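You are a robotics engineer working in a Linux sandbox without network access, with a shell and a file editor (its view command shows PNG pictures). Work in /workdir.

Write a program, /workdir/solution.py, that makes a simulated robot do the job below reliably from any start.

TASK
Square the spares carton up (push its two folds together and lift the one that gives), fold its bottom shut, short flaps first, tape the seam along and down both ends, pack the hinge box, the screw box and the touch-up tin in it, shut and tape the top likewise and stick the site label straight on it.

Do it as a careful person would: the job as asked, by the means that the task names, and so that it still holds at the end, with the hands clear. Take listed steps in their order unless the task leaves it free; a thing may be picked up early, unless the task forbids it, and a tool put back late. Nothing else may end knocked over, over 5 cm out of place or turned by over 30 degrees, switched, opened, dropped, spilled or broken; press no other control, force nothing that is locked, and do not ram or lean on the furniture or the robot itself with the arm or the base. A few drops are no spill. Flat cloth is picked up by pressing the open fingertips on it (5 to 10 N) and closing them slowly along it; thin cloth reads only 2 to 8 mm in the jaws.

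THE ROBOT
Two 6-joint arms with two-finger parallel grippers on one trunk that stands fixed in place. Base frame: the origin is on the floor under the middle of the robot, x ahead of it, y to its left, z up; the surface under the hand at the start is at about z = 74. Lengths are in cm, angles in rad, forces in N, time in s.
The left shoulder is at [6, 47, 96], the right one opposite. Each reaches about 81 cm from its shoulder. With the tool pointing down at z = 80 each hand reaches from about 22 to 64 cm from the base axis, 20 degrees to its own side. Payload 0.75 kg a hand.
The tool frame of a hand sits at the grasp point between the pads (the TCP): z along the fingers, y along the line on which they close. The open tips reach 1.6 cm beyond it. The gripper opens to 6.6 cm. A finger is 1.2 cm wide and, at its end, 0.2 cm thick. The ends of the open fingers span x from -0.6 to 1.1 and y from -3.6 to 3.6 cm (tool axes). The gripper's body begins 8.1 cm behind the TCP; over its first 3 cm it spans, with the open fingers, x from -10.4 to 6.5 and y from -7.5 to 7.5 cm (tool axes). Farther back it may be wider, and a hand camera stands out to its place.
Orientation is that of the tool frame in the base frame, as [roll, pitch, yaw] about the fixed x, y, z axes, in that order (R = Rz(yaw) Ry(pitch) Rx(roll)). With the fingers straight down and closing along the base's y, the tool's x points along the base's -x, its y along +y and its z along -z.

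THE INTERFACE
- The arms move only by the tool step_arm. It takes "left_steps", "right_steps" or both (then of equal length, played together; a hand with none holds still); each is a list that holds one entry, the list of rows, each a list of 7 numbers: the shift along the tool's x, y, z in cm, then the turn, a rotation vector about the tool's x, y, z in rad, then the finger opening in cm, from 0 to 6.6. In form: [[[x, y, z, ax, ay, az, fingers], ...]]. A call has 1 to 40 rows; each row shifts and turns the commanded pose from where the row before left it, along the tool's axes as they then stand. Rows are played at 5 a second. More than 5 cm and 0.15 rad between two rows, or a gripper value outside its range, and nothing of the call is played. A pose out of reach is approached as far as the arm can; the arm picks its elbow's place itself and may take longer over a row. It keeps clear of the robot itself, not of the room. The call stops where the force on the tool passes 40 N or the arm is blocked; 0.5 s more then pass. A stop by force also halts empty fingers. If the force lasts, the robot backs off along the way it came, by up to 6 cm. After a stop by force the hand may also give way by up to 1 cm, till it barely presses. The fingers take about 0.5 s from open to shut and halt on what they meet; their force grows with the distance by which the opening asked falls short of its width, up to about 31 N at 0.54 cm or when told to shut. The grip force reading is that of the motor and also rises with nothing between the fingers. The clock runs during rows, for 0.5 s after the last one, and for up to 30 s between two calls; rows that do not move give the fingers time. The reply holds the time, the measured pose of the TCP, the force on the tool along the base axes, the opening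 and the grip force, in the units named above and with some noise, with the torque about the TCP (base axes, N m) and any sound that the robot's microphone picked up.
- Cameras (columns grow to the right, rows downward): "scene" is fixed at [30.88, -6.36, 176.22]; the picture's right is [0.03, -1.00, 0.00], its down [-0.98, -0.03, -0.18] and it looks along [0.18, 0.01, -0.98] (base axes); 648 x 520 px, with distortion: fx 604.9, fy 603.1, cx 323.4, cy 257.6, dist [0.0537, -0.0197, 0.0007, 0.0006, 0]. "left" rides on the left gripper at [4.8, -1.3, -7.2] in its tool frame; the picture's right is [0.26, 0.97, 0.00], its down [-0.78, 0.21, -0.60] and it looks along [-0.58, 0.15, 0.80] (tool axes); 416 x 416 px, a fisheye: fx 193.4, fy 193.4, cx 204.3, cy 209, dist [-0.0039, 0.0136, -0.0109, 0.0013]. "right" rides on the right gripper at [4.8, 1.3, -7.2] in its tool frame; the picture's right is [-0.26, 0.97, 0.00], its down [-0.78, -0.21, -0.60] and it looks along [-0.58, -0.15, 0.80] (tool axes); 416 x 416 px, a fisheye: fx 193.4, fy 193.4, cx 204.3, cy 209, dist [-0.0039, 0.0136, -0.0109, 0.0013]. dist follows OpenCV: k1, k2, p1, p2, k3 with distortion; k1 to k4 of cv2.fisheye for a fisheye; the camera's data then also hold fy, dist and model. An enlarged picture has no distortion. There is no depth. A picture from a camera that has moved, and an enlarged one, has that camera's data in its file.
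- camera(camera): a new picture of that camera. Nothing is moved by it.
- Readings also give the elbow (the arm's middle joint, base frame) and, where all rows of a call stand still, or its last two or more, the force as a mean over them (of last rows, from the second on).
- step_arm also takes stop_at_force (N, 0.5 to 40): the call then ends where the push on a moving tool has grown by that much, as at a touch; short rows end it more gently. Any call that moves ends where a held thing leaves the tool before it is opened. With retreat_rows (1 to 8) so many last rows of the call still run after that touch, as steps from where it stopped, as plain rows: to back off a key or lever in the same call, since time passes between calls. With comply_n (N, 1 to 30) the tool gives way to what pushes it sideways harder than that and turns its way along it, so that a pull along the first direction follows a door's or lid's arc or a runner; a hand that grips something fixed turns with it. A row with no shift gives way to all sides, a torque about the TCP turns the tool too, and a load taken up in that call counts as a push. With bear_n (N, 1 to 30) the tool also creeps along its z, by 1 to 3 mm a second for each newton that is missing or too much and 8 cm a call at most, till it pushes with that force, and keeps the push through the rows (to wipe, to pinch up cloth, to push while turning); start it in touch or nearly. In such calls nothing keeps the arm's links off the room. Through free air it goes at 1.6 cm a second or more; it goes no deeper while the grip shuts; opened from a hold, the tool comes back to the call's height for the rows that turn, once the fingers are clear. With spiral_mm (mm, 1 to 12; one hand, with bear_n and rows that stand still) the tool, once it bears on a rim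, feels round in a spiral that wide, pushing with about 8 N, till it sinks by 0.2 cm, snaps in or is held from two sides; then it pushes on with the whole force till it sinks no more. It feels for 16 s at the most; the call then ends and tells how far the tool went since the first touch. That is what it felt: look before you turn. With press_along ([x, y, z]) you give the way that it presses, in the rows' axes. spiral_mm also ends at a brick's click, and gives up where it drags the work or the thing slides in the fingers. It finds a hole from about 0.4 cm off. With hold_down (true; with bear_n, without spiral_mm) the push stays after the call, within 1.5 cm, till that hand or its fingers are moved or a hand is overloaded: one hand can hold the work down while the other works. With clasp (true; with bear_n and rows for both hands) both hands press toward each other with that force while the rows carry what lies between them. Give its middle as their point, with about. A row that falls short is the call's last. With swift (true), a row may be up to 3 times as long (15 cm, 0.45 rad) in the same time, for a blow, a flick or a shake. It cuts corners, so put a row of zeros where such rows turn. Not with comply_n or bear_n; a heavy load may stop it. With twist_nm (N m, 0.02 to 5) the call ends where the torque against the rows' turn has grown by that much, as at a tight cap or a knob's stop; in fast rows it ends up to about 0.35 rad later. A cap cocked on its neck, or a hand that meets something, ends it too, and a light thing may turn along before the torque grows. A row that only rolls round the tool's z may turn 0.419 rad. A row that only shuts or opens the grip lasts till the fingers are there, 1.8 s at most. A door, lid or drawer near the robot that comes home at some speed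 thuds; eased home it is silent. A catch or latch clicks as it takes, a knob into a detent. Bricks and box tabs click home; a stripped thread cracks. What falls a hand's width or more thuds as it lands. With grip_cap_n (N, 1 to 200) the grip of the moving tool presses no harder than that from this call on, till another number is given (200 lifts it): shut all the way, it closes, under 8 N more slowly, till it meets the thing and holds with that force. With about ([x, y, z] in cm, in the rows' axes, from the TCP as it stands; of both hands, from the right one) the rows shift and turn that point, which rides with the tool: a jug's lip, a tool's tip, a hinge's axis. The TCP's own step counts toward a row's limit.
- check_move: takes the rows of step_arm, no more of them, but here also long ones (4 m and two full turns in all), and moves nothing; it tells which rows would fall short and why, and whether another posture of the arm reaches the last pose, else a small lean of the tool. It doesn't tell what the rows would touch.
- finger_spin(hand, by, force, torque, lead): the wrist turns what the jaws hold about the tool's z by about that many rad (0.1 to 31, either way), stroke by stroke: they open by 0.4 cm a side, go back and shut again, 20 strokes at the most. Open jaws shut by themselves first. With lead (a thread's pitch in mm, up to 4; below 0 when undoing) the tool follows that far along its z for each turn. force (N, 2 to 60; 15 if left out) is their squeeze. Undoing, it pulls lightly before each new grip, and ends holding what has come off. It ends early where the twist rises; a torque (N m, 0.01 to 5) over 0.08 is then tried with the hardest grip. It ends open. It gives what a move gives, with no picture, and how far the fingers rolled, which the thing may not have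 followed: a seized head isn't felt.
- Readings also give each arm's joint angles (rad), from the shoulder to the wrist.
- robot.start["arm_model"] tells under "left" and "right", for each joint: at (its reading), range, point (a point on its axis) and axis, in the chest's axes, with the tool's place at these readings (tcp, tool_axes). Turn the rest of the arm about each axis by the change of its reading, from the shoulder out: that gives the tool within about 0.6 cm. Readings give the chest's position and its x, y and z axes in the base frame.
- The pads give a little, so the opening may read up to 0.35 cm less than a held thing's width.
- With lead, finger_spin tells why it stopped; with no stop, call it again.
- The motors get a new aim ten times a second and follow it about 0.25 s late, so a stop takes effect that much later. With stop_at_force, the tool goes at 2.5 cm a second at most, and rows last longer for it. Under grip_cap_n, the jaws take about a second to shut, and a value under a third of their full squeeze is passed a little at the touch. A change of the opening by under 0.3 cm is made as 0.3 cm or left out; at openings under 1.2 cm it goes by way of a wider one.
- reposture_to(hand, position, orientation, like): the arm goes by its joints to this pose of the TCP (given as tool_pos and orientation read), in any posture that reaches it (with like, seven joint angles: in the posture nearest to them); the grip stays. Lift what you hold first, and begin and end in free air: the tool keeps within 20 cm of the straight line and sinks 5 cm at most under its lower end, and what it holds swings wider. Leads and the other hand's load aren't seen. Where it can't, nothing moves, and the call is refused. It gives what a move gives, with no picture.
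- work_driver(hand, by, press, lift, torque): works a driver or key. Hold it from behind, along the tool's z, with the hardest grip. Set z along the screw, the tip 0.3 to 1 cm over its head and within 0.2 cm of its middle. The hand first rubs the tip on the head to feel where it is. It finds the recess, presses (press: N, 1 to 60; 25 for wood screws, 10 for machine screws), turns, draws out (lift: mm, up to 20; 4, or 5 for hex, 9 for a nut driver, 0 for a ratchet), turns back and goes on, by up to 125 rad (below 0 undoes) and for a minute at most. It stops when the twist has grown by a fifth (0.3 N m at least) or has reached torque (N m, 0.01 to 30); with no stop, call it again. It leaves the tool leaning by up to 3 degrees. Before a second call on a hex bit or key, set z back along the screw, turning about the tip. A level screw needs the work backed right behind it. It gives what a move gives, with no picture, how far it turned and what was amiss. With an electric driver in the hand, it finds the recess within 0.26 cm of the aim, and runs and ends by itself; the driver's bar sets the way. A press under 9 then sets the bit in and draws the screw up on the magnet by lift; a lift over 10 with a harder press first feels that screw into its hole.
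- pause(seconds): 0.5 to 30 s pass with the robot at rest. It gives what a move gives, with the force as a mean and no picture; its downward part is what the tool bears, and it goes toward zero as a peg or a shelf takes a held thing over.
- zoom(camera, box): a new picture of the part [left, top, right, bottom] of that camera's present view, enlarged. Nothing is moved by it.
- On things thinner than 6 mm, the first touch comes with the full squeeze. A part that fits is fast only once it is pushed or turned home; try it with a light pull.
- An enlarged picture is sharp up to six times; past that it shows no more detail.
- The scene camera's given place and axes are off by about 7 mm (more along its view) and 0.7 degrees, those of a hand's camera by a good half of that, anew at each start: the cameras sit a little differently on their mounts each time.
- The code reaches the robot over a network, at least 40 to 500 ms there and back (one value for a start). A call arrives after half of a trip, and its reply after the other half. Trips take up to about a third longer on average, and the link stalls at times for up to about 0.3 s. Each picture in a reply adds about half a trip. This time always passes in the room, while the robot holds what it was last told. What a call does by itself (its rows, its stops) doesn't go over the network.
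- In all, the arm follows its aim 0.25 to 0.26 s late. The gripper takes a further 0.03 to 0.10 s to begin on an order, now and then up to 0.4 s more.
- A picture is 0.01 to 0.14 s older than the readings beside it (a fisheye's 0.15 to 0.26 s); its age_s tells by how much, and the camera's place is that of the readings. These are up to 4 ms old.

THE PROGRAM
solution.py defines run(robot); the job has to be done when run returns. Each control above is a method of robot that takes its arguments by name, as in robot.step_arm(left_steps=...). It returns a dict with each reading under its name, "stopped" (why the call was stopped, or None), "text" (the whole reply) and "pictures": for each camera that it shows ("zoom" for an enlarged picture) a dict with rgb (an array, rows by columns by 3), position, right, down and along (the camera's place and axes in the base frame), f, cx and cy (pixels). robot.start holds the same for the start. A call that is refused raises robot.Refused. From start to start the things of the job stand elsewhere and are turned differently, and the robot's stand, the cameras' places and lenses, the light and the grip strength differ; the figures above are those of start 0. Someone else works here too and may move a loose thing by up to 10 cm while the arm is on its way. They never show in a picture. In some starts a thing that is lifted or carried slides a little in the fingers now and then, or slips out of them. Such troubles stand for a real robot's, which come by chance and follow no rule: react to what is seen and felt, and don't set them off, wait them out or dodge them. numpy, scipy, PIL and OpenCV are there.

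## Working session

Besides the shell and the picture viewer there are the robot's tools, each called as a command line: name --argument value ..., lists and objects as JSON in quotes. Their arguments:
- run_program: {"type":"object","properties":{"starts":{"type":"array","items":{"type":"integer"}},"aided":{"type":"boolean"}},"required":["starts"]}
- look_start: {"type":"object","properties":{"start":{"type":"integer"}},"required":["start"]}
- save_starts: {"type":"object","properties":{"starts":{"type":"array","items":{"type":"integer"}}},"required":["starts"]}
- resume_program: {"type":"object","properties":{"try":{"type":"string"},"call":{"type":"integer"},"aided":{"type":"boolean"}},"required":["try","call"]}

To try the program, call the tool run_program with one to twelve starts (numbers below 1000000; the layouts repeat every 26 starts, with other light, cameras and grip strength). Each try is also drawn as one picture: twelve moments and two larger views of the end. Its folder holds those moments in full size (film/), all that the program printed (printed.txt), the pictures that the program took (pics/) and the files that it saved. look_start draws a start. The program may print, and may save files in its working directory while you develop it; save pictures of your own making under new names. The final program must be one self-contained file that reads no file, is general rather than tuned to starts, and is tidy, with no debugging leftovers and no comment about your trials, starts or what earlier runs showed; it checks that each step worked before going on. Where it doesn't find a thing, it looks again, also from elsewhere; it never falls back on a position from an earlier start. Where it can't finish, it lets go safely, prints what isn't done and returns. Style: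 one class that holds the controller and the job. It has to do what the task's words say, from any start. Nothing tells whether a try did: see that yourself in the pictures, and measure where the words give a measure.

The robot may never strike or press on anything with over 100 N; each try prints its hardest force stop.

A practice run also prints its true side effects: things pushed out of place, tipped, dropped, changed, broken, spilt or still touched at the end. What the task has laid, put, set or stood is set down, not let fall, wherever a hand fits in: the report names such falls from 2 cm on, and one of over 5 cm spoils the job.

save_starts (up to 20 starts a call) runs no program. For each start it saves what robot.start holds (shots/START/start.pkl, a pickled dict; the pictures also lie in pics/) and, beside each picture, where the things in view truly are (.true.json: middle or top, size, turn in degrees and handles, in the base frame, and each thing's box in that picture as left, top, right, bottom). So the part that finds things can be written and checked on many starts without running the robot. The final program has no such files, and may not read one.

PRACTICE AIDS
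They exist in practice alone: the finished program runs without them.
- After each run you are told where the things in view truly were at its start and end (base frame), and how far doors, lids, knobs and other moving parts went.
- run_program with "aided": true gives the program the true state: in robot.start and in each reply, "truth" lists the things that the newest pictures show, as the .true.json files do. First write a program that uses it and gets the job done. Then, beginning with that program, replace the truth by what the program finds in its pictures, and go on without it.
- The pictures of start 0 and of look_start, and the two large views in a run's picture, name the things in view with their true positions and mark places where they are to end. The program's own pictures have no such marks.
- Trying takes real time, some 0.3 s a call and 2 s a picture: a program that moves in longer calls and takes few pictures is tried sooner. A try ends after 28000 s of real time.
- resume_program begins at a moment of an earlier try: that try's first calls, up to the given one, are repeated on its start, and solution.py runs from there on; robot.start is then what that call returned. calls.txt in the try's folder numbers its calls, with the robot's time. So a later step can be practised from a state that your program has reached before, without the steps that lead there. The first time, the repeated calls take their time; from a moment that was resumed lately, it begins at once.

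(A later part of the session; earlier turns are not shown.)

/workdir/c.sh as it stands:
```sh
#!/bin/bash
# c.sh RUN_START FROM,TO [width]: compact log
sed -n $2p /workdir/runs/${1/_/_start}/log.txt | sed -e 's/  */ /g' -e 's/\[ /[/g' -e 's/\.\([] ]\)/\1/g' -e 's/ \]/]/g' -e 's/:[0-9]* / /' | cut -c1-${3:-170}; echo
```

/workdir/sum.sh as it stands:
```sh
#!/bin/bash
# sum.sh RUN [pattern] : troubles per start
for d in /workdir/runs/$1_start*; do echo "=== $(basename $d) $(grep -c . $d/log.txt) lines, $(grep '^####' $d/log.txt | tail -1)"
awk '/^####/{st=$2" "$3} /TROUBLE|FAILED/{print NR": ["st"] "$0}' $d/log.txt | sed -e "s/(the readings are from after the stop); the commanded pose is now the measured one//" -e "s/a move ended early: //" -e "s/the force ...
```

run_program --starts '[75,38,71,27,33,36,39,40]' --aided true

```text
start 75: the program ran to its end; ended at 650 s after 306 calls; force stops 0; side effects: site carton back bottom is still touched; site carton front bottom is still touched; site tape gun is still touched; picture: runs/099_start75/film.png
truly, at the start (base frame, cm): hinge box middle [42.7, 7.1, 75.8], turned 93.0 degrees; spares carton inside top [48.6, -24.8, 82.8], turned -126.0 degrees; screw box middle [35.7, -7.7, 75.9], turned -65.0 degrees; touch-up tin middle [32.4, 5.1, 76.0], turned 14.0 degrees; site label middle [55.9, 1.4, 81.5], turned -95.0 degrees; spares carton back bottom flap middle [34.6, -35.6, 75.2], turned to 0.0 degrees (shut 90.0, open 0.0); spares carton back wall middle [42.2, -41.1, 75.2], turned to 178.0 degrees (shut 90.0, open 0.0); spares carton front bottom flap middle [44.6, -21.9, 74.2], turned to 0.0 degrees (shut 90.0, open 0.0); spares carton right bottom flap middle [32.8, -38.6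, 74.5], turned to -0.0 degrees (shut 90.0, open 0.0); spares carton left bottom flap middle [47.0, -19.2, 74.9], turned to 0.0 degrees (shut 90.0, open 0.0); spares carton left wall middle [54.3, -24.5, 74.9], turned to 2.0 degrees (shut 90.0, open 0.0); spares carton back top flap middle [49.8, -46.6, 75.2], turned to 0.0 degrees (shut 90.0, open 0.0); spares carton front top flap middle [59.8, -32.9, 74.2], turned to 0.0 degrees (shut 90.0, open 0.0); spares carton left top flap middle [61.5, -29.9, 74.9], turned to 0.0 degrees (shut 90.0, open 0.0); label feeder middle [58.5, 1.2, 77.7], turned -95.0 degrees
truly, at the end (base frame, cm): spares carton middle [37.0, -18.1, 87.6], turned -39.0 degrees; hinge box middle [53.7, 23.2, 75.8], turned -1.0 degrees; spares carton inside top [42.5, -11.4, 92.1], turned -39.0 degrees; screw box middle [31.7, 23.3, 75.9], turned -91.0 degrees; touch-up tin middle [41.7, 25.5, 76.0], turned 14.0 degrees; site label middle [55.9, 1.5, 81.5], turned -95.0 degrees; spares carton left bottom flap middle [36.5, -6.6, 92.3], turned to 90.0 degrees (shut 90.0, open 0.0); red tape gun middle [46.7, -67.9, 88.6], turned 8.0 degrees; spares carton front bottom flap middle [39.7, -14.7, 92.7], turned to 90.3 degrees (shut 90.0, open 0.0); spares carton left wall middle [33.3, -3.7, 87.6], turned to 88.5 degrees (shut 90.0, open 0.0); spares carton back bottom flap middle [45.6, -8.3, 92.7], turned to 90.3 degrees (shut 90.0, open 0.0); spares carton back wall middle [48.3, -4.9, 87.6], turned to 91.5 degrees (shut 90.0, open 0.0); spares carton right bottom flap middle [48.8, -16.4, 92.3], turned to 90.0 degrees (shut 90.0, open 0.0); spares carton left top flap middle [33.3, -3.8, 78.6], turned to 1.2 degrees (shut 90.0, open 0.0); spares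 carton right wall middle [52.1, -19.2, 87.6], turned to 88.5 degrees (shut 90.0, open 0.0); label feeder middle [58.5, 1.2, 77.7], turned -95.0 degrees
truly, parts that move: spares carton back bottom flap turns from 90 (shut) to 0 (open) degrees: 0 at the start, -1.5 to 90.3 on the way, 90.3 at the end; spares carton back wall turns from 90 (shut) to 0 (open) degrees: 178 at the start, 45 to 178 on the way, 91.5 at the end; spares carton front bottom flap turns from 90 (shut) to 0 (open) degrees: 0 at the start, -3.2 to 90.3 on the way, 90.3 at the end; spares carton right bottom flap turns from 90 (shut) to 0 (open) degrees: -0 at the start, -28.5 to 139.9 on the way, 90 at the end; spares carton left bottom flap turns from 90 (shut) to 0 (open) degrees: 0 at the start, -23.9 to 137.2 on the way, 90 at the end; spares carton left wall turns from 90 (shut) to 0 (open) degrees: 2 at the start, 2 to 135 on the way, 88.5 at the end; spares carton back top flap turns from 90 (shut) to 0 (open) degrees: 0 at the start, -0.7 to 6.2 on the way, 1.5 at the end; spares carton front top flap turns from 90 (shut) to 0 (open) degrees: 0 at the start, -7 to 12 on the way, -2 at the end

start 38: the program ran to its end; ended at 633 s after 263 calls; force stops 0; side effects: site carton back bottom is still touched; site carton front bottom is still touched; site tape gun is still touched; picture: runs/099_start38/film.png
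truly, at the start (base frame, cm): spares carton middle [54.9, -19.5, 74.2], turned -91.0 degrees; hinge box middle [45.2, 0.5, 75.8], turned -90.0 degrees; spares carton inside top [50.4, -19.5, 82.8], turned -91.0 degrees; screw box middle [47.3, 12.0, 75.9], turned -82.0 degrees; touch-up tin middle [57.3, 18.2, 76.0], turned -37.0 degrees; site label middle [63.1, 5.3, 81.5], turned -111.0 degrees; spares carton left bottom flap middle [45.9, -15.9, 74.9], turned to 0.0 degrees (shut 90.0, open 0.0); spares carton front bottom flap middle [45.5, -19.4, 74.2], turned to 0.0 degrees (shut 90.0, open 0.0); spares carton left wall middle [54.9, -16.0, 74.9], turned to 2.0 degrees (shut 90.0, open 0.0); spares carton back bottom flap middle [45.2, -36.4, 75.2], turned to 0.0 degrees (shut 90.0, open 0.0); label feeder middle [65.6, 4.4, 77.7], turned -111.0 degrees; spares carton back wall middle [54.6, -36.5, 75.2], turned to 178.0 degrees (shut 90.0, open 0.0); spares carton left top flap middle [63.9, -16.2, 74.9], turned to 0.0 degrees (shut 90.0, open 0.0); spares carton front top flap middle [64.3, -19.7, 74.2], turned to 0.0 degrees (shut 90.0, open 0.0)
truly, at the end (base frame, cm): spares carton middle [37.8, -15.9, 87.6], turned -37.0 degrees; hinge box middle [44.9, 31.4, 75.8], turned 1.0 degrees; spares carton inside top [43.0, -9.0, 92.1], turned -37.0 degrees; screw box middle [58.9, 29.3, 75.9], turned -90.0 degrees; touch-up tin middle [57.3, 18.2, 76.0], turned -37.0 degrees; site label middle [63.1, 5.3, 81.5], turned -111.0 degrees; spares carton left bottom flap middle [36.9, -4.5, 92.3], turned to 90.0 degrees (shut 90.0, open 0.0); red tape gun middle [50.1, -59.6, 88.7], turned 1.0 degrees; spares carton front bottom flap middle [40.4, -12.4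, 92.7], turned to 90.3 degrees (shut 90.0, open 0.0); spares carton back bottom flap middle [46.2, -5.9, 92.7], turned to 90.3 degrees (shut 90.0, open 0.0); spares carton left wall middle [33.6, -1.8, 87.6], turned to 87.9 degrees (shut 90.0, open 0.0); spares carton back wall middle [48.8, -2.4, 87.6], turned to 92.1 degrees (shut 90.0, open 0.0); spares carton right bottom flap middle [49.6, -13.8, 92.3], turned to 90.0 degrees (shut 90.0, open 0.0); spares carton left top flap middle [33.6, -1.8, 78.6], turned to 0.3 degrees (shut 90.0, open 0.0); spares carton back top flap middle [48.7, -2.6, 78.3], turned to 2.3 degrees (shut 90.0, open 0.0); spares carton right wall middle [53.0, -16.5, 87.6], turned to 87.9 degrees (shut 90.0, open 0.0)
truly, parts that move: spares carton left bottom flap turns from 90 (shut) to 0 (open) degrees: 0 at the start, -16.9 to 136.4 on the way, 90 at the end; spares carton front bottom flap turns from 90 (shut) to 0 (open) degrees: 0 at the start, -0.9 to 90.3 on the way, 90.3 at the end; spares carton left wall turns from 90 (shut) to 0 (open) degrees: 2 at the start, 2 to 135 on the way, 87.9 at the end; spares carton back bottom flap turns from 90 (shut) to 0 (open) degrees: 0 at the start, -0.9 to 90.3 on the way, 90.3 at the end; spares carton back wall turns from 90 (shut) to 0 (open) degrees: 178 at the start, 45 to 178 on the way, 92.1 at the end; spares carton left top flap turns from 90 (shut) to 0 (open) degrees: 0 at the start, 0 to 0.4 on the way, 0.3 at the end; spares carton front top flap turns from 90 (shut) to 0 (open) degrees: 0 at the start, -4.6 to 0.4 on the way, -1 at the end; spares carton right bottom flap turns from 90 (shut) to 0 (open) degrees: -0 at the start, -18.6 to 135.2 on the way, 90 at the end

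start 71: the program ran to its end; ended at 1266 s after 486 calls; force stops 3, the hardest at 43 N; side effects: none; picture: runs/099_start71/film.png
truly, at the start (base frame, cm): spares carton middle [37.4, -18.5, 74.2], turned -106.0 degrees; hinge box middle [38.9, 14.6, 75.8], turned -115.0 degrees; spares carton inside top [33.1, -17.3, 82.8], turned -106.0 degrees; screw box middle [39.3, 0.8, 75.9], turned -79.0 degrees; touch-up tin middle [28.7, 2.1, 76.0], turned 103.0 degrees; site label middle [51.7, 8.0, 81.5], turned -82.0 degrees; spares carton left wall middle [38.3, -15.1, 74.9], turned to 2.0 degrees (shut 90.0, open 0.0); label feeder middle [54.3, 8.4, 77.7], turned -82.0 degrees; spares carton left bottom flap middle [29.6, -12.6, 74.9], turned to 0.0 degrees (shut 90.0, open 0.0); spares carton left top flap middle [47.0, -17.5, 74.9], turned to 0.0 degrees (shut 90.0, open 0.0); spares carton front bottom flap middle [28.3, -15.9, 74.2], turned to 0.0 degrees (shut 90.0, open 0.0); spares carton front top flap middle [46.4, -21.0, 74.2], turned to 0.0 degrees (shut 90.0, open 0.0); spares carton back wall middle [32.8, -34.8, 75.2], turned to 178.0 degrees (shut 90.0, open 0.0); spares carton back bottom flap middle [23.7, -32.3, 75.2], turned to 0.0 degrees (shut 90.0, open 0.0); spares carton back top flap middle [41.8, -37.4, 75.2], turned to 0.0 degrees (shut 90.0, open 0.0)
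truly, at the end (base frame, cm): spares carton middle [40.2, -19.1, 87.6], turned 0.0 degrees; hinge box middle [50.3, 25.8, 75.8], turned 1.0 degrees; spares carton inside top [40.2, -10.4, 92.1], turned 0.0 degrees; screw box middle [28.4, 25.8, 75.9], turned -90.0 degrees; touch-up tin middle [38.2, 33.6, 76.0], turned 104.0 degrees; site label middle [51.7, 8.0, 81.5], turned -82.0 degrees; spares carton back wall middle [40.6, -1.7, 87.6], turned to 91.3 degrees (shut 90.0, open 0.0); spares carton front top flap middle [40.2, -19.1, 78.3], turned to 0.4 degrees (shut 90.0, open 0.0); spares carton back bottom flap middle [40.6, -6.1, 92.7], turned to 90.2 degrees (shut 90.0, open 0.0); spares carton front bottom flap middle [40.2, -14.8, 92.7], turned to 90.2 degrees (shut 90.0, open 0.0); spares carton back top flap middle [40.6, -1.8, 78.3], turned to 0.2 degrees (shut 90.0, open 0.0); spares carton right bottom flap middle [48.2, -10.3, 92.3], turned to 89.9 degrees (shut 90.0, open 0.0); spares carton left bottom flap middle [32.5, -10.5, 92.3], turned to 89.9 degrees (shut 90.0, open 0.0); spares carton right wall middle [52.6, -10.4, 87.6], turned to 88.7 degrees (shut 90.0, open 0.0); spares carton left wall middle [28.2, -10.4, 87.6], turned to 88.7 degrees (shut 90.0, open 0.0); label feeder middle [54.3, 8.4, 77.7], turned -82.0 degrees
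truly, parts that move: spares carton left wall turns from 90 (shut) to 0 (open) degrees: 2 at the start, 2 to 135 on the way, 88.7 at the end; spares carton left bottom flap turns from 90 (shut) to 0 (open) degrees: 0 at the start, -18.7 to 135.1 on the way, 89.9 at the end; spares carton left top flap turns from 90 (shut) to 0 (open) degrees: 0 at the start, 0 to 1.3 on the way, 1.2 at the end; spares carton front bottom flap turns from 90 (shut) to 0 (open) degrees: 0 at the start, -3.4 to 90.3 on the way, 90.2 at the end; spares carton front top flap turns from 90 (shut) to 0 (open) degrees: 0 at the start, -2.9 to 8.4 on the way, 0.4 at the end; spares carton back wall turns from 90 (shut) to 0 (open) degrees: 178 at the start, 45 to 178 on the way, 91.3 at the end; spares carton back bottom flap turns from 90 (shut) to 0 (open) degrees: 0 at the start, -1.2 to 90.3 on the way, 90.2 at the end; spares carton back top flap turns from 90 (shut) to 0 (open) degrees: 0 at the start, 0 to 4.9 on the way, 0.2 at the end

start 27: the program ran to its end; ended at 808 s after 357 calls; force stops 0; side effects: site carton front bottom is still touched; site tape gun is still touched; picture: runs/099_start27/film.png
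truly, at the start (base frame, cm): spares carton middle [45.0, -1.5, 74.2], turned -90.0 degrees; hinge box middle [38.5, 15.8, 75.8], turned 174.0 degrees; spares carton inside top [40.5, -1.5, 82.8], turned -90.0 degrees; screw box middle [28.6, 33.2, 75.9], turned 3.0 degrees; touch-up tin middle [29.2, 24.1, 76.0], turned 175.0 degrees; site label middle [55.5, 23.0, 81.5], turned -90.0 degrees; spares carton front bottom flap middle [35.6, -1.5, 74.2], turned to 0.0 degrees (shut 90.0, open 0.0); spares carton left bottom flap middle [36.0, 2.0, 74.9], turned to 0.0 degrees (shut 90.0, open 0.0); spares carton back bottom flap middle [35.6, -18.5, 75.2], turned to 0.0 degrees (shut 90.0, open 0.0); spares carton left wall middle [45.0, 2.0, 74.9], turned to 2.0 degrees (shut 90.0, open 0.0); spares carton back wall middle [45.0, -18.5, 75.2], turned to 178.0 degrees (shut 90.0, open 0.0); label feeder middle [58.1, 23.0, 77.7], turned -90.0 degrees; spares carton left top flap middle [54.0, 2.0, 74.9], turned to 0.0 degrees (shut 90.0, open 0.0); spares carton front top flap middle [54.4, -1.5, 74.2], turned to 0.0 degrees (shut 90.0, open 0.0); spares carton back top flap middle [54.4, -18.5, 75.2], turned to 0.0 degrees (shut 90.0, open 0.0); red tape gun middle [45.9, -43.3, 76.9], turned 5.0 degrees
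truly, at the end (base frame, cm): spares carton middle [36.4, -13.6, 87.6], turned -39.0 degrees; hinge box middle [39.8, 35.2, 75.8], turned 90.0 degrees; spares carton inside top [41.8, -6.8, 92.1], turned -39.0 degrees; screw box middle [28.6, 33.2, 75.9], turned 3.0 degrees; touch-up tin middle [29.2, 24.1, 76.0], turned 175.0 degrees; site label middle [55.5, 23.0, 81.5], turned -90.0 degrees; spares carton left bottom flap middle [35.7, -2.1, 92.3], turned to 90.0 degrees (shut 90.0, open 0.0); red tape gun middle [64.8, -22.0, 92.8], turned 141.0 degrees; spares carton front bottom flap middle [39.1, -10.2, 92.7], turned to 90.3 degrees (shut 90.0, open 0.0); spares carton left wall middle [32.4, 0.7, 87.6], turned to 88.9 degrees (shut 90.0, open 0.0); spares carton back bottom flap middle [45.7, -2.5, 95.8], turned to 42.1 degrees (shut 90.0, open 0.0); spares carton back wall middle [47.4, -0.2, 87.6], turned to 91.1 degrees (shut 90.0, open 0.0); spares carton right bottom flap middle [48.1, -11.8, 92.3], turned to 90.0 degrees (shut 90.0, open 0.0); spares carton left top flap middle [32.4, 0.7, 78.6], turned to 0.1 degrees (shut 90.0, open 0.0); spares carton right wall middle [51.4, -14.5, 87.6], turned to 88.9 degrees (shut 90.0, open 0.0); carton leaflet middle [79.9, -10.0, 87.3], turned -90.0 degrees
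truly, parts that move: spares carton front bottom flap turns from 90 (shut) to 0 (open) degrees: 0 at the start, -3.1 to 90.3 on the way, 90.3 at the end; spares carton left bottom flap turns from 90 (shut) to 0 (open) degrees: 0 at the start, -16 to 139.4 on the way, 90 at the end; spares carton back bottom flap turns from 90 (shut) to 0 (open) degrees: 0 at the start, -0.8 to 90.3 on the way, 42.1 at the end; spares carton left wall turns from 90 (shut) to 0 (open) degrees: 2 at the start, 2 to 135 on the way, 88.9 at the end; spares carton back wall turns from 90 (shut) to 0 (open) degrees: 178 at the start, 45 to 178 on the way, 91.1 at the end; spares carton left top flap turns from 90 (shut) to 0 (open) degrees: 0 at the start, -0.1 to 0.1 on the way, 0.1 at the end; spares carton front top flap turns from 90 (shut) to 0 (open) degrees: 0 at the start, -10.1 to 2.3 on the way, -1.3 at the end; spares carton back top flap turns from 90 (shut) to 0 (open) degrees: 0 at the start, 0 to 8.4 on the way, 8.4 at the end

start 33: the program ran to its end; ended at 730 s after 312 calls; force stops 0; side effects: site carton back bottom is still touched; site carton front bottom is still touched; site tape gun is still touched; picture: runs/099_start33/film.png
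truly, at the start (base frame, cm): hinge box middle [43.2, 15.8, 75.8], turned 116.0 degrees; spares carton inside top [43.5, -13.3, 82.8], turned -99.0 degrees; screw box middle [29.9, 6.6, 75.9], turned -31.0 degrees; touch-up tin middle [31.5, 23.5, 76.0], turned -74.0 degrees; site label middle [55.5, 13.0, 81.5], turned -90.0 degrees; spares carton front bottom flap middle [38.7, -12.5, 74.2], turned to 0.0 degrees (shut 90.0, open 0.0); spares carton left bottom flap middle [39.6, -9.1, 74.9], turned to 0.0 degrees (shut 90.0, open 0.0); spares carton back bottom flap middle [36.0, -29.3, 75.2], turned to 0.0 degrees (shut 90.0, open 0.0); spares carton left wall middle [48.5, -10.6, 74.9], turned to 2.0 degrees (shut 90.0, open 0.0); spares carton back wall middle [45.2, -30.8, 75.2], turned to 178.0 degrees (shut 90.0, open 0.0); spares carton front top flap middle [57.2, -15.5, 74.2], turned to 0.0 degrees (shut 90.0, open 0.0); spares carton left top flap middle [57.4, -12.0, 74.9], turned to 0.0 degrees (shut 90.0, open 0.0); spares carton back top flap middle [54.5, -32.3, 75.2], turned to 0.0 degrees (shut 90.0, open 0.0); label feeder middle [58.1, 13.0, 77.7], turned -90.0 degrees; red tape gun middle [45.9, -53.3, 76.9], turned 5.0 degrees
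truly, at the end (base frame, cm): spares carton middle [34.8, -13.2, 87.6], turned -34.0 degrees; hinge box middle [53.0, 28.4, 75.8], turned -179.0 degrees; spares carton inside top [39.6, -6.0, 92.1], turned -34.0 degrees; screw box middle [31.3, 34.3, 75.9], turned 1.0 degrees; touch-up tin middle [31.5, 23.5, 76.0], turned -74.0 degrees; site label middle [55.5, 13.0, 81.5], turned -90.0 degrees; spares carton left bottom flap middle [33.1, -1.7, 92.3], turned to 90.0 degrees (shut 90.0, open 0.0); red tape gun middle [62.9, -19.3, 95.1], turned 142.0 degrees; spares carton front bottom flap middle [37.2, -9.7, 92.7], turned to 90.3 degrees (shut 90.0, open 0.0); spares carton back bottom flap middle [42.1, -2.4, 92.7], turned to 90.3 degrees (shut 90.0, open 0.0); spares carton left wall middle [29.5, 0.7, 87.6], turned to 89.6 degrees (shut 90.0, open 0.0); spares carton back wall middle [44.5, 1.2, 87.6], turned to 90.4 degrees (shut 90.0, open 0.0); spares carton right bottom flap middle [46.3, -10.4, 92.3], turned to 90.0 degrees (shut 90.0, open 0.0); spares carton left top flap middle [29.5, 0.7, 78.6], turned to -0.0 degrees (shut 90.0, open 0.0); spares carton right wall middle [49.8, -12.8, 87.6], turned to 89.6 degrees (shut 90.0, open 0.0); carton leaflet middle [79.9, -20.0, 87.3], turned -90.0 degrees
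truly, parts that move: spares carton front bottom flap turns from 90 (shut) to 0 (open) degrees: 0 at the start, -1.2 to 90.3 on the way, 90.3 at the end; spares carton left bottom flap turns from 90 (shut) to 0 (open) degrees: 0 at the start, -16.4 to 138.7 on the way, 90 at the end; spares carton back bottom flap turns from 90 (shut) to 0 (open) degrees: 0 at the start, -0.2 to 90.3 on the way, 90.3 at the end; spares carton left wall turns from 90 (shut) to 0 (open) degrees: 2 at the start, 2 to 135 on the way, 89.6 at the end; spares carton back wall turns from 90 (shut) to 0 (open) degrees: 178 at the start, 45 to 178 on the way, 90.4 at the end; spares carton front top flap turns from 90 (shut) to 0 (open) degrees: 0 at the start, -13.5 to 4.6 on the way, 3.1 at the end; spares carton left top flap turns from 90 (shut) to 0 (open) degrees: 0 at the start, 0 to 0 on the way, -0 at the end; spares carton back top flap turns from 90 (shut) to 0 (open) degrees: 0 at the start, 0 to 8.6 on the way, 1.4 at the end

start 36: the program ran to its end; ended at 920 s after 414 calls; force stops 3, the hardest at 45 N; side effects: site carton left top is still touched; picture: runs/099_start36/film.png
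truly, at the start (base frame, cm): hinge box middle [45.1, 8.9, 75.8], turned 98.0 degrees; spares carton inside top [40.5, -11.5, 82.8], turned -90.0 degrees; screw box middle [38.4, 25.3, 75.9], turned -87.0 degrees; touch-up tin middle [28.6, 16.1, 76.0], turned -62.0 degrees; site label middle [55.5, 13.0, 81.5], turned -90.0 degrees; spares carton left bottom flap middle [36.0, -8.0, 74.9], turned to 0.0 degrees (shut 90.0, open 0.0); spares carton front bottom flap middle [35.6, -11.5, 74.2], turned to 0.0 degrees (shut 90.0, open 0.0); spares carton left wall middle [45.0, -8.0, 74.9], turned to 2.0 degrees (shut 90.0, open 0.0); spares carton back bottom flap middle [35.6, -28.5, 75.2], turned to 0.0 degrees (shut 90.0, open 0.0); spares carton back wall middle [45.0, -28.5, 75.2], turned to 178.0 degrees (shut 90.0, open 0.0); spares carton left top flap middle [54.0, -8.0, 74.9], turned to 0.0 degrees (shut 90.0, open 0.0); spares carton front top flap middle [54.4, -11.5, 74.2], turned to 0.0 degrees (shut 90.0, open 0.0); label feeder middle [58.1, 13.0, 77.7], turned -90.0 degrees; spares carton back top flap middle [54.4, -28.5, 75.2], turned to 0.0 degrees (shut 90.0, open 0.0)
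truly, at the end (base frame, cm): spares carton middle [34.0, -1.8, 79.2], turned 87.0 degrees; hinge box middle [42.8, -10.1, 76.5], turned 2.0 degrees; spares carton inside top [42.6, -2.2, 74.8], turned 87.0 degrees; screw box middle [45.4, 5.2, 76.6], turned -95.0 degrees; touch-up tin middle [45.2, -2.3, 76.4], turned 55.0 degrees; site label middle [56.4, 13.0, 82.9], turned -90.0 degrees; spares carton right top flap middle [43.2, 10.1, 88.2], turned to 1.5 degrees (shut 90.0, open 0.0); spares carton left top flap middle [42.1, -14.0, 88.2], turned to 2.0 degrees (shut 90.0, open 0.0); spares carton right wall middle [43.2, 10.2, 79.2], turned to 88.1 degrees (shut 90.0, open 0.0); spares carton left wall middle [42.1, -14.1, 79.2], turned to 88.1 degrees (shut 90.0, open 0.0); spares carton back top flap middle [51.1, -2.1, 88.6], turned to 3.3 degrees (shut 90.0, open 0.0); spares carton front top flap middle [33.9, -1.8, 88.6], turned to -0.8 degrees (shut 90.0, open 0.0); spares carton right bottom flap middle [43.1, 5.9, 74.5], turned to 89.8 degrees (shut 90.0, open 0.0); spares carton left bottom flap middle [42.2, -9.8, 74.5], turned to 89.8 degrees (shut 90.0, open 0.0); spares carton back wall middle [51.3, -2.1, 79.2], turned to 91.9 degrees (shut 90.0, open 0.0); spares carton back bottom flap middle [47.0, -1.9, 74.2], turned to 90.0 degrees (shut 90.0, open 0.0)
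truly, parts that move: spares carton left bottom flap turns from 90 (shut) to 0 (open) degrees: 0 at the start, -15.8 to 139.1 on the way, 89.8 at the end; spares carton front bottom flap turns from 90 (shut) to 0 (open) degrees: 0 at the start, -3.3 to 90.3 on the way, 90 at the end; spares carton left wall turns from 90 (shut) to 0 (open) degrees: 2 at the start, 2 to 135 on the way, 88.1 at the end; spares carton back bottom flap turns from 90 (shut) to 0 (open) degrees: 0 at the start, -0.9 to 90.3 on the way, 90 at the end; spares carton back wall turns from 90 (shut) to 0 (open) degrees: 178 at the start, 45 to 178 on the way, 91.9 at the end; spares carton left top flap turns from 90 (shut) to 0 (open) degrees: 0 at the start, 0 to 2.3 on the way, 2 at the end; spares carton front top flap turns from 90 (shut) to 0 (open) degrees: 0 at the start, -16 to 0.9 on the way, -0.8 at the end; spares carton back top flap turns from 90 (shut) to 0 (open) degrees: 0 at the start, -0.2 to 18.2 on the way, 3.3 at the end

start 39: the program ran to its end; ended at 540 s after 265 calls; force stops 0; side effects: site carton back bottom is still touched; site carton front bottom is still touched; site tape gun is still touched; picture: runs/099_start39/film.png
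truly, at the start (base frame, cm): spares carton middle [46.0, -10.0, 74.2], turned -76.0 degrees; hinge box middle [55.9, 34.4, 75.8], turned -68.0 degrees; spares carton inside top [41.7, -11.1, 82.8], turned -76.0 degrees; screw box middle [46.9, 15.1, 75.9], turned -63.0 degrees; touch-up tin middle [45.4, 31.4, 76.0], turned -94.0 degrees; site label middle [60.9, 14.0, 81.5], turned -84.0 degrees; spares carton left bottom flap middle [36.5, -8.8, 74.9], turned to 0.0 degrees (shut 90.0, open 0.0); spares carton front bottom flap middle [37.0, -12.3, 74.2], turned to 0.0 degrees (shut 90.0, open 0.0); spares carton left wall middle [45.2, -6.6, 74.9], turned to 2.0 degrees (shut 90.0, open 0.0); spares carton back bottom flap middle [41.2, -28.8, 75.2], turned to 0.0 degrees (shut 90.0, open 0.0); spares carton left top flap middle [53.9, -4.3, 74.9], turned to 0.0 degrees (shut 90.0, open 0.0); spares carton front top flap middle [55.1, -7.7, 74.2], turned to 0.0 degrees (shut 90.0, open 0.0); spares carton back wall middle [50.3, -26.4, 75.2], turned to 178.0 degrees (shut 90.0, open 0.0); label feeder middle [63.5, 14.2, 77.7], turned -84.0 degrees
truly, at the end (base frame, cm): spares carton middle [37.9, -15.4, 87.6], turned -39.0 degrees; hinge box middle [55.9, 34.4, 75.8], turned -68.0 degrees; spares carton inside top [43.3, -8.7, 92.1], turned -39.0 degrees; screw box middle [42.6, 41.4, 75.9], turned -88.0 degrees; touch-up tin middle [45.4, 31.4, 76.0], turned -94.0 degrees; site label middle [60.9, 14.0, 81.5], turned -84.0 degrees; spares carton left bottom flap middle [37.4, -4.0, 92.3], turned to 90.0 degrees (shut 90.0, open 0.0); red tape gun middle [50.9, -43.0, 88.9], turned 18.0 degrees; spares carton front bottom flap middle [40.6, -12.0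, 92.7], turned to 90.3 degrees (shut 90.0, open 0.0); spares carton left wall middle [34.2, -1.1, 87.6], turned to 87.9 degrees (shut 90.0, open 0.0); spares carton back bottom flap middle [46.6, -5.7, 92.7], turned to 90.3 degrees (shut 90.0, open 0.0); spares carton back wall middle [49.3, -2.3, 87.7], turned to 92.1 degrees (shut 90.0, open 0.0); spares carton right bottom flap middle [49.8, -13.7, 92.3], turned to 90.0 degrees (shut 90.0, open 0.0); spares carton left top flap middle [34.2, -1.2, 78.6], turned to 0.5 degrees (shut 90.0, open 0.0); spares carton back top flap middle [49.3, -2.4, 78.3], turned to 1.4 degrees (shut 90.0, open 0.0); spares carton right wall middle [53.0, -16.5, 87.7], turned to 87.9 degrees (shut 90.0, open 0.0)
truly, parts that move: spares carton left bottom flap turns from 90 (shut) to 0 (open) degrees: 0 at the start, -17.2 to 134.9 on the way, 90 at the end; spares carton front bottom flap turns from 90 (shut) to 0 (open) degrees: 0 at the start, -1.9 to 90.3 on the way, 90.3 at the end; spares carton left wall turns from 90 (shut) to 0 (open) degrees: 2 at the start, 2 to 135 on the way, 87.9 at the end; spares carton back bottom flap turns from 90 (shut) to 0 (open) degrees: 0 at the start, -1.4 to 90.3 on the way, 90.3 at the end; spares carton left top flap turns from 90 (shut) to 0 (open) degrees: 0 at the start, -0.1 to 0.6 on the way, 0.5 at the end; spares carton front top flap turns from 90 (shut) to 0 (open) degrees: 0 at the start, -5.7 to 0.9 on the way, -0.1 at the end; spares carton back wall turns from 90 (shut) to 0 (open) degrees: 178 at the start, 45 to 178 on the way, 92.1 at the end; spares carton back top flap turns from 90 (shut) to 0 (open) degrees: 0 at the start, 0 to 7.1 on the way, 1.4 at the end

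start 40: the program ran to its end; ended at 1507 s after 625 calls; force stops 0; side effects: none; picture: runs/099_start40/film.png
truly, at the start (base frame, cm): hinge box middle [43.5, 23.5, 75.8], turned -46.0 degrees; spares carton inside top [39.0, -6.8, 82.8], turned -91.0 degrees; screw box middle [45.1, 11.7, 75.9], turned -92.0 degrees; touch-up tin middle [30.0, 23.1, 76.0], turned 79.0 degrees; site label middle [55.5, 13.0, 81.5], turned -90.0 degrees; spares carton front bottom flap middle [34.1, -6.7, 74.2], turned to 0.0 degrees (shut 90.0, open 0.0); spares carton left bottom flap middle [34.6, -3.2, 74.9], turned to 0.0 degrees (shut 90.0, open 0.0); spares carton back bottom flap middle [33.7, -23.6, 75.2], turned to 0.0 degrees (shut 90.0, open 0.0); spares carton left wall middle [43.6, -3.4, 74.9], turned to 2.0 degrees (shut 90.0, open 0.0); spares carton back wall middle [43.1, -23.9, 75.2], turned to 178.0 degrees (shut 90.0, open 0.0); spares carton left top flap middle [52.6, -3.6, 74.9], turned to 0.0 degrees (shut 90.0, open 0.0); spares carton front top flap middle [52.9, -7.1, 74.2], turned to 0.0 degrees (shut 90.0, open 0.0); spares carton back top flap middle [52.5, -24.1, 75.2], turned to 0.0 degrees (shut 90.0, open 0.0); label feeder middle [58.1, 13.0, 77.7], turned -90.0 degrees
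truly, at the end (base frame, cm): spares carton middle [38.7, -18.0, 79.2], turned 144.0 degrees; site label middle [48.9, 23.1, 74.0], turned -34.0 degrees; label feeder middle [58.1, 13.0, 77.7], turned -90.0 degrees; spares carton back top flap middle [45.9, -7.1, 84.3], turned to 90.3 degrees (shut 90.0, open 0.0); spares carton right top flap middle [37.3, -6.1, 83.9], turned to 90.0 degrees (shut 90.0, open 0.0); spares carton back wall middle [48.4, -3.6, 79.2], turned to 92.0 degrees (shut 90.0, open 0.0); spares carton front top flap middle [41.2, -14.5, 84.3], turned to 90.2 degrees (shut 90.0, open 0.0); red tape gun middle [46.2, -52.7, 76.9], turned 5.0 degrees; spares carton right wall middle [33.7, -3.7, 79.2], turned to 88.0 degrees (shut 90.0, open 0.0); spares carton left top flap middle [49.8, -15.6, 83.9], turned to 90.0 degrees (shut 90.0, open 0.0)
truly, parts that move: spares carton front bottom flap turns from 90 (shut) to 0 (open) degrees: 0 at the start, -3.5 to 90.3 on the way, 90 at the end; spares carton left bottom flap turns from 90 (shut) to 0 (open) degrees: 0 at the start, -17.5 to 136.3 on the way, 89.7 at the end; spares carton back bottom flap turns from 90 (shut) to 0 (open) degrees: 0 at the start, -0.3 to 90.3 on the way, 90 at the end; spares carton left wall turns from 90 (shut) to 0 (open) degrees: 2 at the start, 2 to 135 on the way, 87.9 at the end; spares carton back wall turns from 90 (shut) to 0 (open) degrees: 178 at the start, 45 to 178 on the way, 92 at the end; spares carton left top flap turns from 90 (shut) to 0 (open) degrees: 0 at the start, -0.1 to 129.8 on the way, 90 at the end; spares carton front top flap turns from 90 (shut) to 0 (open) degrees: 0 at the start, -3.9 to 90.3 on the way, 90.2 at the end; spares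 carton back top flap turns from 90 (shut) to 0 (open) degrees: 0 at the start, -0.9 to 90.3 on the way, 90.3 at the end
```

```bash
cd /workdir; W=260 ./sum.sh 099; for d in runs/099_*; do echo $d; cat $d/printed.txt | head -5; done
```

```text
=== 099_start27 354 lines, #### 6 shut t=284 cpu=22 mem=219
176: [6 shut]  the work is out of reach [tape, 1999]
224: [6 shut]  the tape does not take [tape, 1999, coax, 1397]
259: [6 shut]  the work is out of reach [tape, 1999]
309: [6 shut]  the tape does not take [tape, 1999, coax, 1397]
352: [6 shut]  the tape does not take [shut, 2003, tape, 1999, coax, 1397]
354: [6 shut] FAILED repeatedly
=== 099_start33 300 lines, #### 6 shut t=336 cpu=24 mem=219
208: [6 shut]  the tape does not take [tape, 1999, coax, 1397]
253: [6 shut]  the tape does not take [tape, 1999, coax, 1397]
298: [6 shut]  the tape does not take [tape, 1999, coax, 1397]
300: [6 shut] FAILED repeatedly
=== 099_start36 408 lines, #### 12 fold_shorts t=806 cpu=39 mem=212
53: [2 make_room]   find hinge box FAILED share [0.22 0.22] [53.7 28.9  0.3] true [53.9 28.7  0. ]
352: [12 fold_shorts]  stopped in row 10 left hand:  42 N  [fold_shorts, 1915]
379: [12 fold_shorts]  stopped in row 10 right hand:  45 N  [fold_shorts, 1915]
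406: [12 fold_shorts]  stopped in row 10 left hand:  42 N  [fold_shorts, 1915]
408: [12 fold_shorts] FAILED repeatedly
=== 099_start38 254 lines, #### 6 shut t=379 cpu=25 mem=217
194: [6 shut]  the work is out of reach [tape, 1999]
223: [6 shut]  the work is out of reach [tape, 1999]
252: [6 shut]  the work is out of reach [tape, 1999]
254: [6 shut] FAILED repeatedly
=== 099_start39 261 lines, #### 6 shut t=272 cpu=23 mem=218
176: [6 shut]  the work is out of reach [tape, 1999]
205: [6 shut]  the work is out of reach [tape, 1999]
232: [6 shut]  stopped in row 10 right hand: the held thing left the tool; the commanded pose is now the measured one [tape, 1996, take_gun, 1971]
259: [6 shut]  the work is out of reach [tape, 1999]
261: [6 shut] FAILED repeatedly
=== 099_start40 626 lines, #### 15 peel_label t=1388 cpu=53 mem=219
49: [2 make_room]  stopped in row 5 left hand: the held thing left the tool; the commanded pose is now the measured one [make_room, 1739, pick, 1774]
471: [13 shut]  the tape does not take [tape, 1999, coax, 1397]
579: [15 peel_label]  the label is still on its feeder [peel_label, 2054]
589: [15 peel_label]   find label FAILED share [0.25 0.  ] [55.9 13.   0.2] true [48.9 23.1 56. ]
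591: [15 peel_label]   find label FAILED share [0.25 0.  ] [55.9 13.   0.2] true [48.9 23.1 56. ]
593: [15 peel_label]   find label FAILED share [0.25 0.27] [55.9 13.   0.2] true [48.9 23.1 56. ]
594: [15 peel_label]  the label is not to be seen [peel_label, 2047, approach, 1630, locate, 1605]
604: [15 peel_label]   find label FAILED share [0.25 0.26] [55.9 13.   0.2] true [48.9 23.1 56. ]
=== 099_start71 454 lines, #### 8 turn_over t=858 cpu=52 mem=219
233: [6 shut]  the tape does not take [tape, 1999, coax, 1397]
370: [8 turn_over]  stopped in row 3 left hand:  40 N  [turn_over, 1953, transform, 1871]
411: [8 turn_over]  stopped in row 3 left hand:  40 N  [turn_over, 1953, transform, 1871]
452: [8 turn_over]  stopped in row 3 left hand:  43 N  [turn_over, 1953, transform, 1871]
454: [8 turn_over] FAILED repeatedly
=== 099_start75 290 lines, #### 6 shut t=428 cpu=35 mem=218
232: [6 shut]  the work is out of reach [tape, 1999]
260: [6 shut]  the work is out of reach [tape, 1999]
288: [6 shut]  the work is out of reach [tape, 1999]
290: [6 shut] FAILED repeatedly
runs/099_start27
runs/099_start33
runs/099_start36
runs/099_start38
runs/099_start39
runs/099_start40
runs/099_start71
runs/099_start75
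```

```bash
cd /workdir; ./c.sh 099_38 165,200 230; ./c.sh 099_33 172,210 230
```

```text
[183] fold_longs L p[31.8 2 99.9] e[0 -0.1 0.4] F[1 -5 -2] w3.05
 find inverted share [0.93] [42.4 -9.2 143.9 87.7 81.9 87.7 0.6 32.3] true [42.5 -8.5 144 87.7 82.1 88.5 -0.5 32.5]
[187] fold_longs L p[48 -0.2 100] e[0 -0.2 0.1] F[-6 7 -2] w0.0
[188] fold_longs R p[35.3 -20.5 92.3] e[0 0.1 0] F[2 -1 0] w0.0
[189] fold_longs L p[44.6 -6.1 95.5] e[0.9 0.5 0.9] F[2 1 8] w0.0 R p[37 -18.1 92.4] e[0 0.1 0.1] F[-5 -4 0] w0.0
[190] fold_longs L p[43.4 -6.8 94.7] e[-0.3 -0.1 0.1] F[-3 2 23] w0.0
[191] fold_longs R p[37.1 -18 100] e[-0.1 -0.1 -0] F[-4 -4 -3] w0.0
[192] fold_longs L p[43.9 -6.3 94.6] e[0.2 0.4 0.1] F[-2 3 28] w0.0 R p[41.3 -12.4 94.5] e[-0.2 -0.3 -0.1] F[-2 -5 20] w0.0
[193] fold_longs L p[46.6 -1.4 100] e[-0 0.4 0.2] F[2 -2 -2] w0.0
[194] fold_longs L p[39.8 -3 99.9] e[0.1 0.1 -0.1] F[1 -1 2] w4.58
[195] fold_longs L p[37.5 -5.6 94.7] e[-0.2 0.2 0] F[-2 4 18] w4.56
[196] fold_longs L p[37.1 -6.1 94.7] e[-0.7 -0.2 0] F[-1 1 29] w4.55 R p[38.1 -16.7 100.1] e[-0.1 -0.1 -0.1] F[6 2 0] w0.0
[197] inspect R p[43.7 -16.1 109.4] e[-0 0.1 0.1] F[-7 -5 -3] w6.57
 find inverted share [0.92] [42.7 -9.6 142.9 88.2 90 90 90 90] true [42.9 -9.1 143 87.8 90 90 90.3 90.3]
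 confirm lit card 99999999
 seam right [5.26 -0.06 -0.75]
 seam scene [3.61 -0.06 -0.5]
== 6t call 200 t 496
[201] tape L p[37.1 -6.1 94.7] e[-0.6 -0.2 0] F[-0 0 29] w4.55
[202] take_gun R p[56.7 -62.5 85.7] e[0 0.3 -0.6] F[1 -0 2] w5.47
[203] take_gun R p[56.8 -62.7 82.4] e[0.1 0 0.1] F[2 0 2] w5.47
 find gun share [0.89] [60.2 -61.1 1.4] true [61 -60.5 2]
[205] take_gun R p[56.8 -62.9 82.3] e[-0 0 -0] F[-8 2 1] w5.47
[206] take_gun R p[56.8 -62.9 76.2] e[0 -0.1 -0.1] F[2 -1 2] w5.47
[207] take_gun R p[56.8 -62.9 76.2] e[0 -0 -0.1] F[-4 1 4] w2.18
[208] take_gun R p[45.8 -60 87] e[0 0 0.2] F[6 -5 -9] w2.18 roller [-48.1 28.2 -8.7] aim [-48.1 28.3 -9] s-0
 slip [0.51 0.6 0.59 0.64 0.18 0.16] roller [0.09 0 -0.23] swing 1.2
 gun in hand (age 0) centre [1.3 0.3 -0.9] handle [1.2 0.3 -0.9] pivot -0.1
 tight tape l28reach=0.5
TROUBLE the work is out of reach [('tape', 1999)]
 T bbf=90 fbf=90 lbf=90 rbf=90 btf=2 ltf=0 bw=92 lw=88 rw=88 | spares [37.7, -15.9, 87.6] y-37.0 t90 | inside [43.0, -9.0, 92.1] y-37.0 tNone
[212] let_go R p[45.8 -60 87] e[0 0 0.2] F[6 -6 -10] w2.18
[213] let_go R p[45.8 -60 87] e[0 0.1 0.2] F[6 -5 -10] w2.18
[214] let_go R p[45.7 -62.9 90.9] e[-0.1 0 0.1] F[-1 -1 -8] w2.18 roller [-49.8 30.3 -4.9] aim [-49.9 30.3 -5.1] s0
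 slip [0.62 0.61 0.61 0.61 0.61 0.19] roller [0.27 0 0] swing 0.8
 gun in hand (age 0) centre [1.2 0.3 -0.9] handle [1 0.3 -0.9] pivot -0.1

[191] fold_longs L p[40.1 -3.2 94.3] e[-0.1 0.2 -0.2] F[-6 11 26] w0.0 R p[38.6 -9.1 95.4] e[0.3 -0.2 0.8] F[-2 -5 27] w0.0
[192] fold_longs L p[43 1.7 100.1] e[0.2 0 0.3] F[8 -7 -0] w0.0
[193] fold_longs L p[36 -0.3 99.9] e[0 -0.3 -0] F[-0 -0 2] w4.56
[194] fold_longs L p[34.3 -2.9 94.6] e[0.2 0.1 -0] F[-3 4 15] w4.56
[195] fold_longs L p[34 -3.2 94.6] e[-0.2 -0.3 -0] F[-0 -3 28] w4.48 R p[35.3 -13.8 100.1] e[0 -0.1 -0.1] F[4 3 -0] w0.0
[196] inspect R p[41 -13.2 109.3] e[0.2 -0.2 -0] F[-7 -5 -4] w6.57
 find inverted share [0.88] [39.5 -6.3 146.6 89.4 90 90 90 90] true [39.5 -6.2 146 89.6 90 90 90.3 90.3]
 confirm lit card 99999999
 seam right [4.3 -0.12 -0.5]
 seam scene [1.2 -0.06 -0.25]
== 6t call 199 t 449
[200] tape L p[34 -3.2 94.6] e[-0.2 -0.3 -0] F[0 -2 30] w4.48
[201] take_gun R p[42.6 -55 86.1] e[0.2 0.5 -0.2] F[6 -1 -1] w5.47
[202] take_gun R p[42.4 -55.6 82.2] e[-0.1 -0.1 -0.1] F[1 -0 2] w5.47
 find gun share [0.86] [45.8 -53.4 5] true [45.9 -53.3 5]
[204] take_gun R p[42.4 -55.4 82.1] e[-0.1 0.1 -0.2] F[-1 1 0] w5.47
[205] take_gun R p[42.6 -55.4 76.4] e[0.1 0.1 0.1] F[0 -1 4] w5.47
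[206] take_gun R p[42.6 -55.3 76.4] e[0.1 0.1 0.1] F[2 -1 4] w2.2
[207] take_gun R p[42.7 -55.4 87.2] e[0.2 0 0.4] F[6 -4 -8] w2.2 roller [-44.8 29.3 -8.6] aim [-44.7 29.6 -9] s-0
 slip [0.44 0.51 0.48 0.48 0.41 0.29] roller [0.29 0 -0.79] swing 2.3
 gun in hand (age 0) centre [0.5 0.1 -0.5] handle [0.4 0.2 -0.6] pivot -0.9
[210] tape R p[41.6 -35 121.5] e[0 0.3 -0.3] F[5 0 -1] w2.2 roller [-5.1 11 34.4] aim [-5.4 11.2 34.9] s-170
[212] tape R p[64.8 -22.5 97.9] e[-0.2 -0 -1.3] F[0 -0 -3] w2.2 roller [-15.8 0.5 -6.2] aim [-16 -0 -5] s131
 slip [0.86 0.86 0.83 0.84 0.81 0.43] roller [0.12 0 -1.35] swing 4.4
 gun in hand (age 0) centre [-0.1 -0 -0.8] handle [-0.2 0.1 -0.8] pivot -0.2
[215] tape R p[64.8 -22.3 97.1] e[-0 0 0] F[-7 -2 -2] w2.2 roller [-14.3 -0.1 -4.6] aim [-14.4 -0 -4.7] s139
 NOTE 216 heard rip
[216] tape R p[64.5 -21.8 96.5] e[-0.1 0.3 0] F[6 -4 -2] w2.24 roller [-13.3 -0.1 -4.3] aim [-13.6 -0 -4.5] s142
[217] tape R p[64.1 -21.3 98.6] e[-0.5 0.9 -0.4] F[4 -2 -9] w2.32 roller [-12.7 -0.1 -2.3] aim [-13.6 0.1 -2] s142
[218] coax R p[63.8 -21.2 99.4] e[-0.6 1.1 -0.1] F[4 -2 -10] w2.36 roller [-12.5 -0 -1.6] aim [-13.6 0.3 -1.5] s142
[219] coax R p[63.7 -21.3 99.3] e[-0.6 1.1 -0.2] F[4 -3 -10] w2.39 roller [-12.5 0.2 -1.6] aim [-13.6 0.3 -1.5] s142
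[220] coax R p[63.2 -22.2 99.4] e[-0.6 1.2 -0.1] F[3 -2 -10] w2.39 roller [-12.4 1.2 -1.4] aim [-13.6 1.5 -1.4] s142
[221] coax R p[64.4 -20.2 99.4] e[-0.6 1.4 -0.1] F[7 -2 -9] w2.39 roller [-12.4 -1 -1.5] aim [-13.6 -0.7 -1.4] s142
[222] coax R p[63.9 -21.4 99.4] e[-0.5 1.1 -0.1] F[4 -3 -9] w2.36 roller [-12.6 0.1 -1.5] aim [-13.6 0.4 -1.4] s142
[223] coax R p[63.1 -22.5 99.4] e[-0.5 1.1 -0.1] F[5 -1 -8] w2.39 roller [-12.6 1.6 -1.5] aim [-13.6 1.8 -1.5] s142
[224] coax R p[64.6 -19.9 99.4] e[-0.6 1.2 -0.1] F[4 -3 -8] w2.39 roller [-12.5 -1.4 -1.6] aim [-13.6 -1.1 -1.4] s142
TROUBLE the tape does not take [('tape', 1999), ('coax', 1397)]
 T bbf=90 fbf=90 lbf=90 rbf=90 ltf=-0 bw=90 lw=90 rw=90 | inside [39.6, -6.1, 92.1] y-34.0 tNone | spares [34.8, -13.4, 87.6] y-34.0 t90
[226] let_go R p[65.2 -21 99.6] e[-0 0.2 0.1] F[4 0 -8] w2.36
```

```bash
cd /workdir; for r in 098 099; do for d in runs/${r}_*; do echo "$(basename $d): $(grep '  slip' $d/log.txt | sed 's/.*swing//' | tr '\n' ' ')"; done; done; for d in runs/098_start{38,75,71} runs/099_start{38,75,71,33,27,39}; do grep "'square'" $d/log.txt | sed 's/array//g; s/  */ /g' | cut -c1-150; done
```

```text
098_start28:  2.3  2.0  0.9  1.8  2.0  2.4 
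098_start38: 
098_start41:  1.4  2.1  5.5  2.7  4.2  13.1 
098_start52:  2.6  2.1  0.9  2.3  2.4  5.1 
098_start60:  7.9  7.5  7.4  1.4  2.6  6.4 
098_start71: 
098_start73:  0.7  3.4  2.8  0.4  4.9  -0.2  1.1  1.1  -0.2 
098_start75: 
099_start27:  15.9  15.9  7.6  6.1  8.2  9.0  12.8  14.7  2.3  3.9  3.9  2.2  2.6 
099_start33:  2.3  4.4  9.4  2.7  3.9  7.7  5.1  6.1 
099_start36:  21.1  1.5  -0.3 
099_start38:  1.2  0.8  1.4  1.0  -1.2 
099_start39:  0.4  1.5  0.7  -0.1  1.6 
099_start40:  0.8  1.6  -0.2  2.9  1.5  4.1  0.7  5.2  11.9 
099_start71:  4.0  3.5  5.2  2.3  6.9  33.2 
099_start75:  0.5  0.6  1.2  0.9  -0.3 
(np.float64(35.0), np.float64(39.25)) {('shut', 'inverted'): ([ 42.13, -9.15, 143.22]), ('shut', 'upright'): ([ 43.67, -10.96, 144.92]), 'square': ([ 
(np.float64(25.25), np.float64(30.5)) {('shut', 'inverted'): ([ 41.25, -12.68, 145.36]), ('shut', 'upright'): ([ 43.98, -10.7 , 143.68]), 'square': ([
(np.float64(20.75), np.float64(40.0)) {('shut', 'inverted'): ([ 42.38, -8.69, 142.5 ]), ('shut', 'upright'): ([ 40.89, -13.62, 145.15]), 'square': ([ 
(np.float64(35.0), np.float64(39.25)) {('shut', 'inverted'): ([ 42.1 , -9.02, 143.27]), ('shut', 'upright'): ([ 42.18, -11.42, 147.75]), 'square': ([ 
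(np.float64(25.25), np.float64(30.5)) {('shut', 'inverted'): ([ 42.14, -10.33, 143.04]), ('shut', 'upright'): ([ 43.98, -10.9 , 143.87]), 'square': ([
(np.float64(20.75), np.float64(40.0)) {('shut', 'inverted'): ([ 42.45, -8.53, 142.33]), ('shut', 'upright'): ([ 40.94, -13.93, 145.4 ]), 'square': ([ 
(np.float64(25.25), np.float64(44.75)) {('shut', 'inverted'): ([ 38.89, -5.74, 147.82]), ('shut', 'upright'): ([ 43.84, -10.66, 144.37]), 'square': ([
(np.float64(26.0), np.float64(49.75)) {('shut', 'inverted'): ([ 40.76, -7.48, 144.81]), ('shut', 'upright'): ([ 43.72, -11.07, 144.31]), 'square': ([4
(np.float64(35.75), np.float64(49.5)) {('shut', 'inverted'): ([ 42.64, -8.76, 142.32]), ('shut', 'upright'): ([ 43.49, -11.37, 145.62]), 'square': ([4
```

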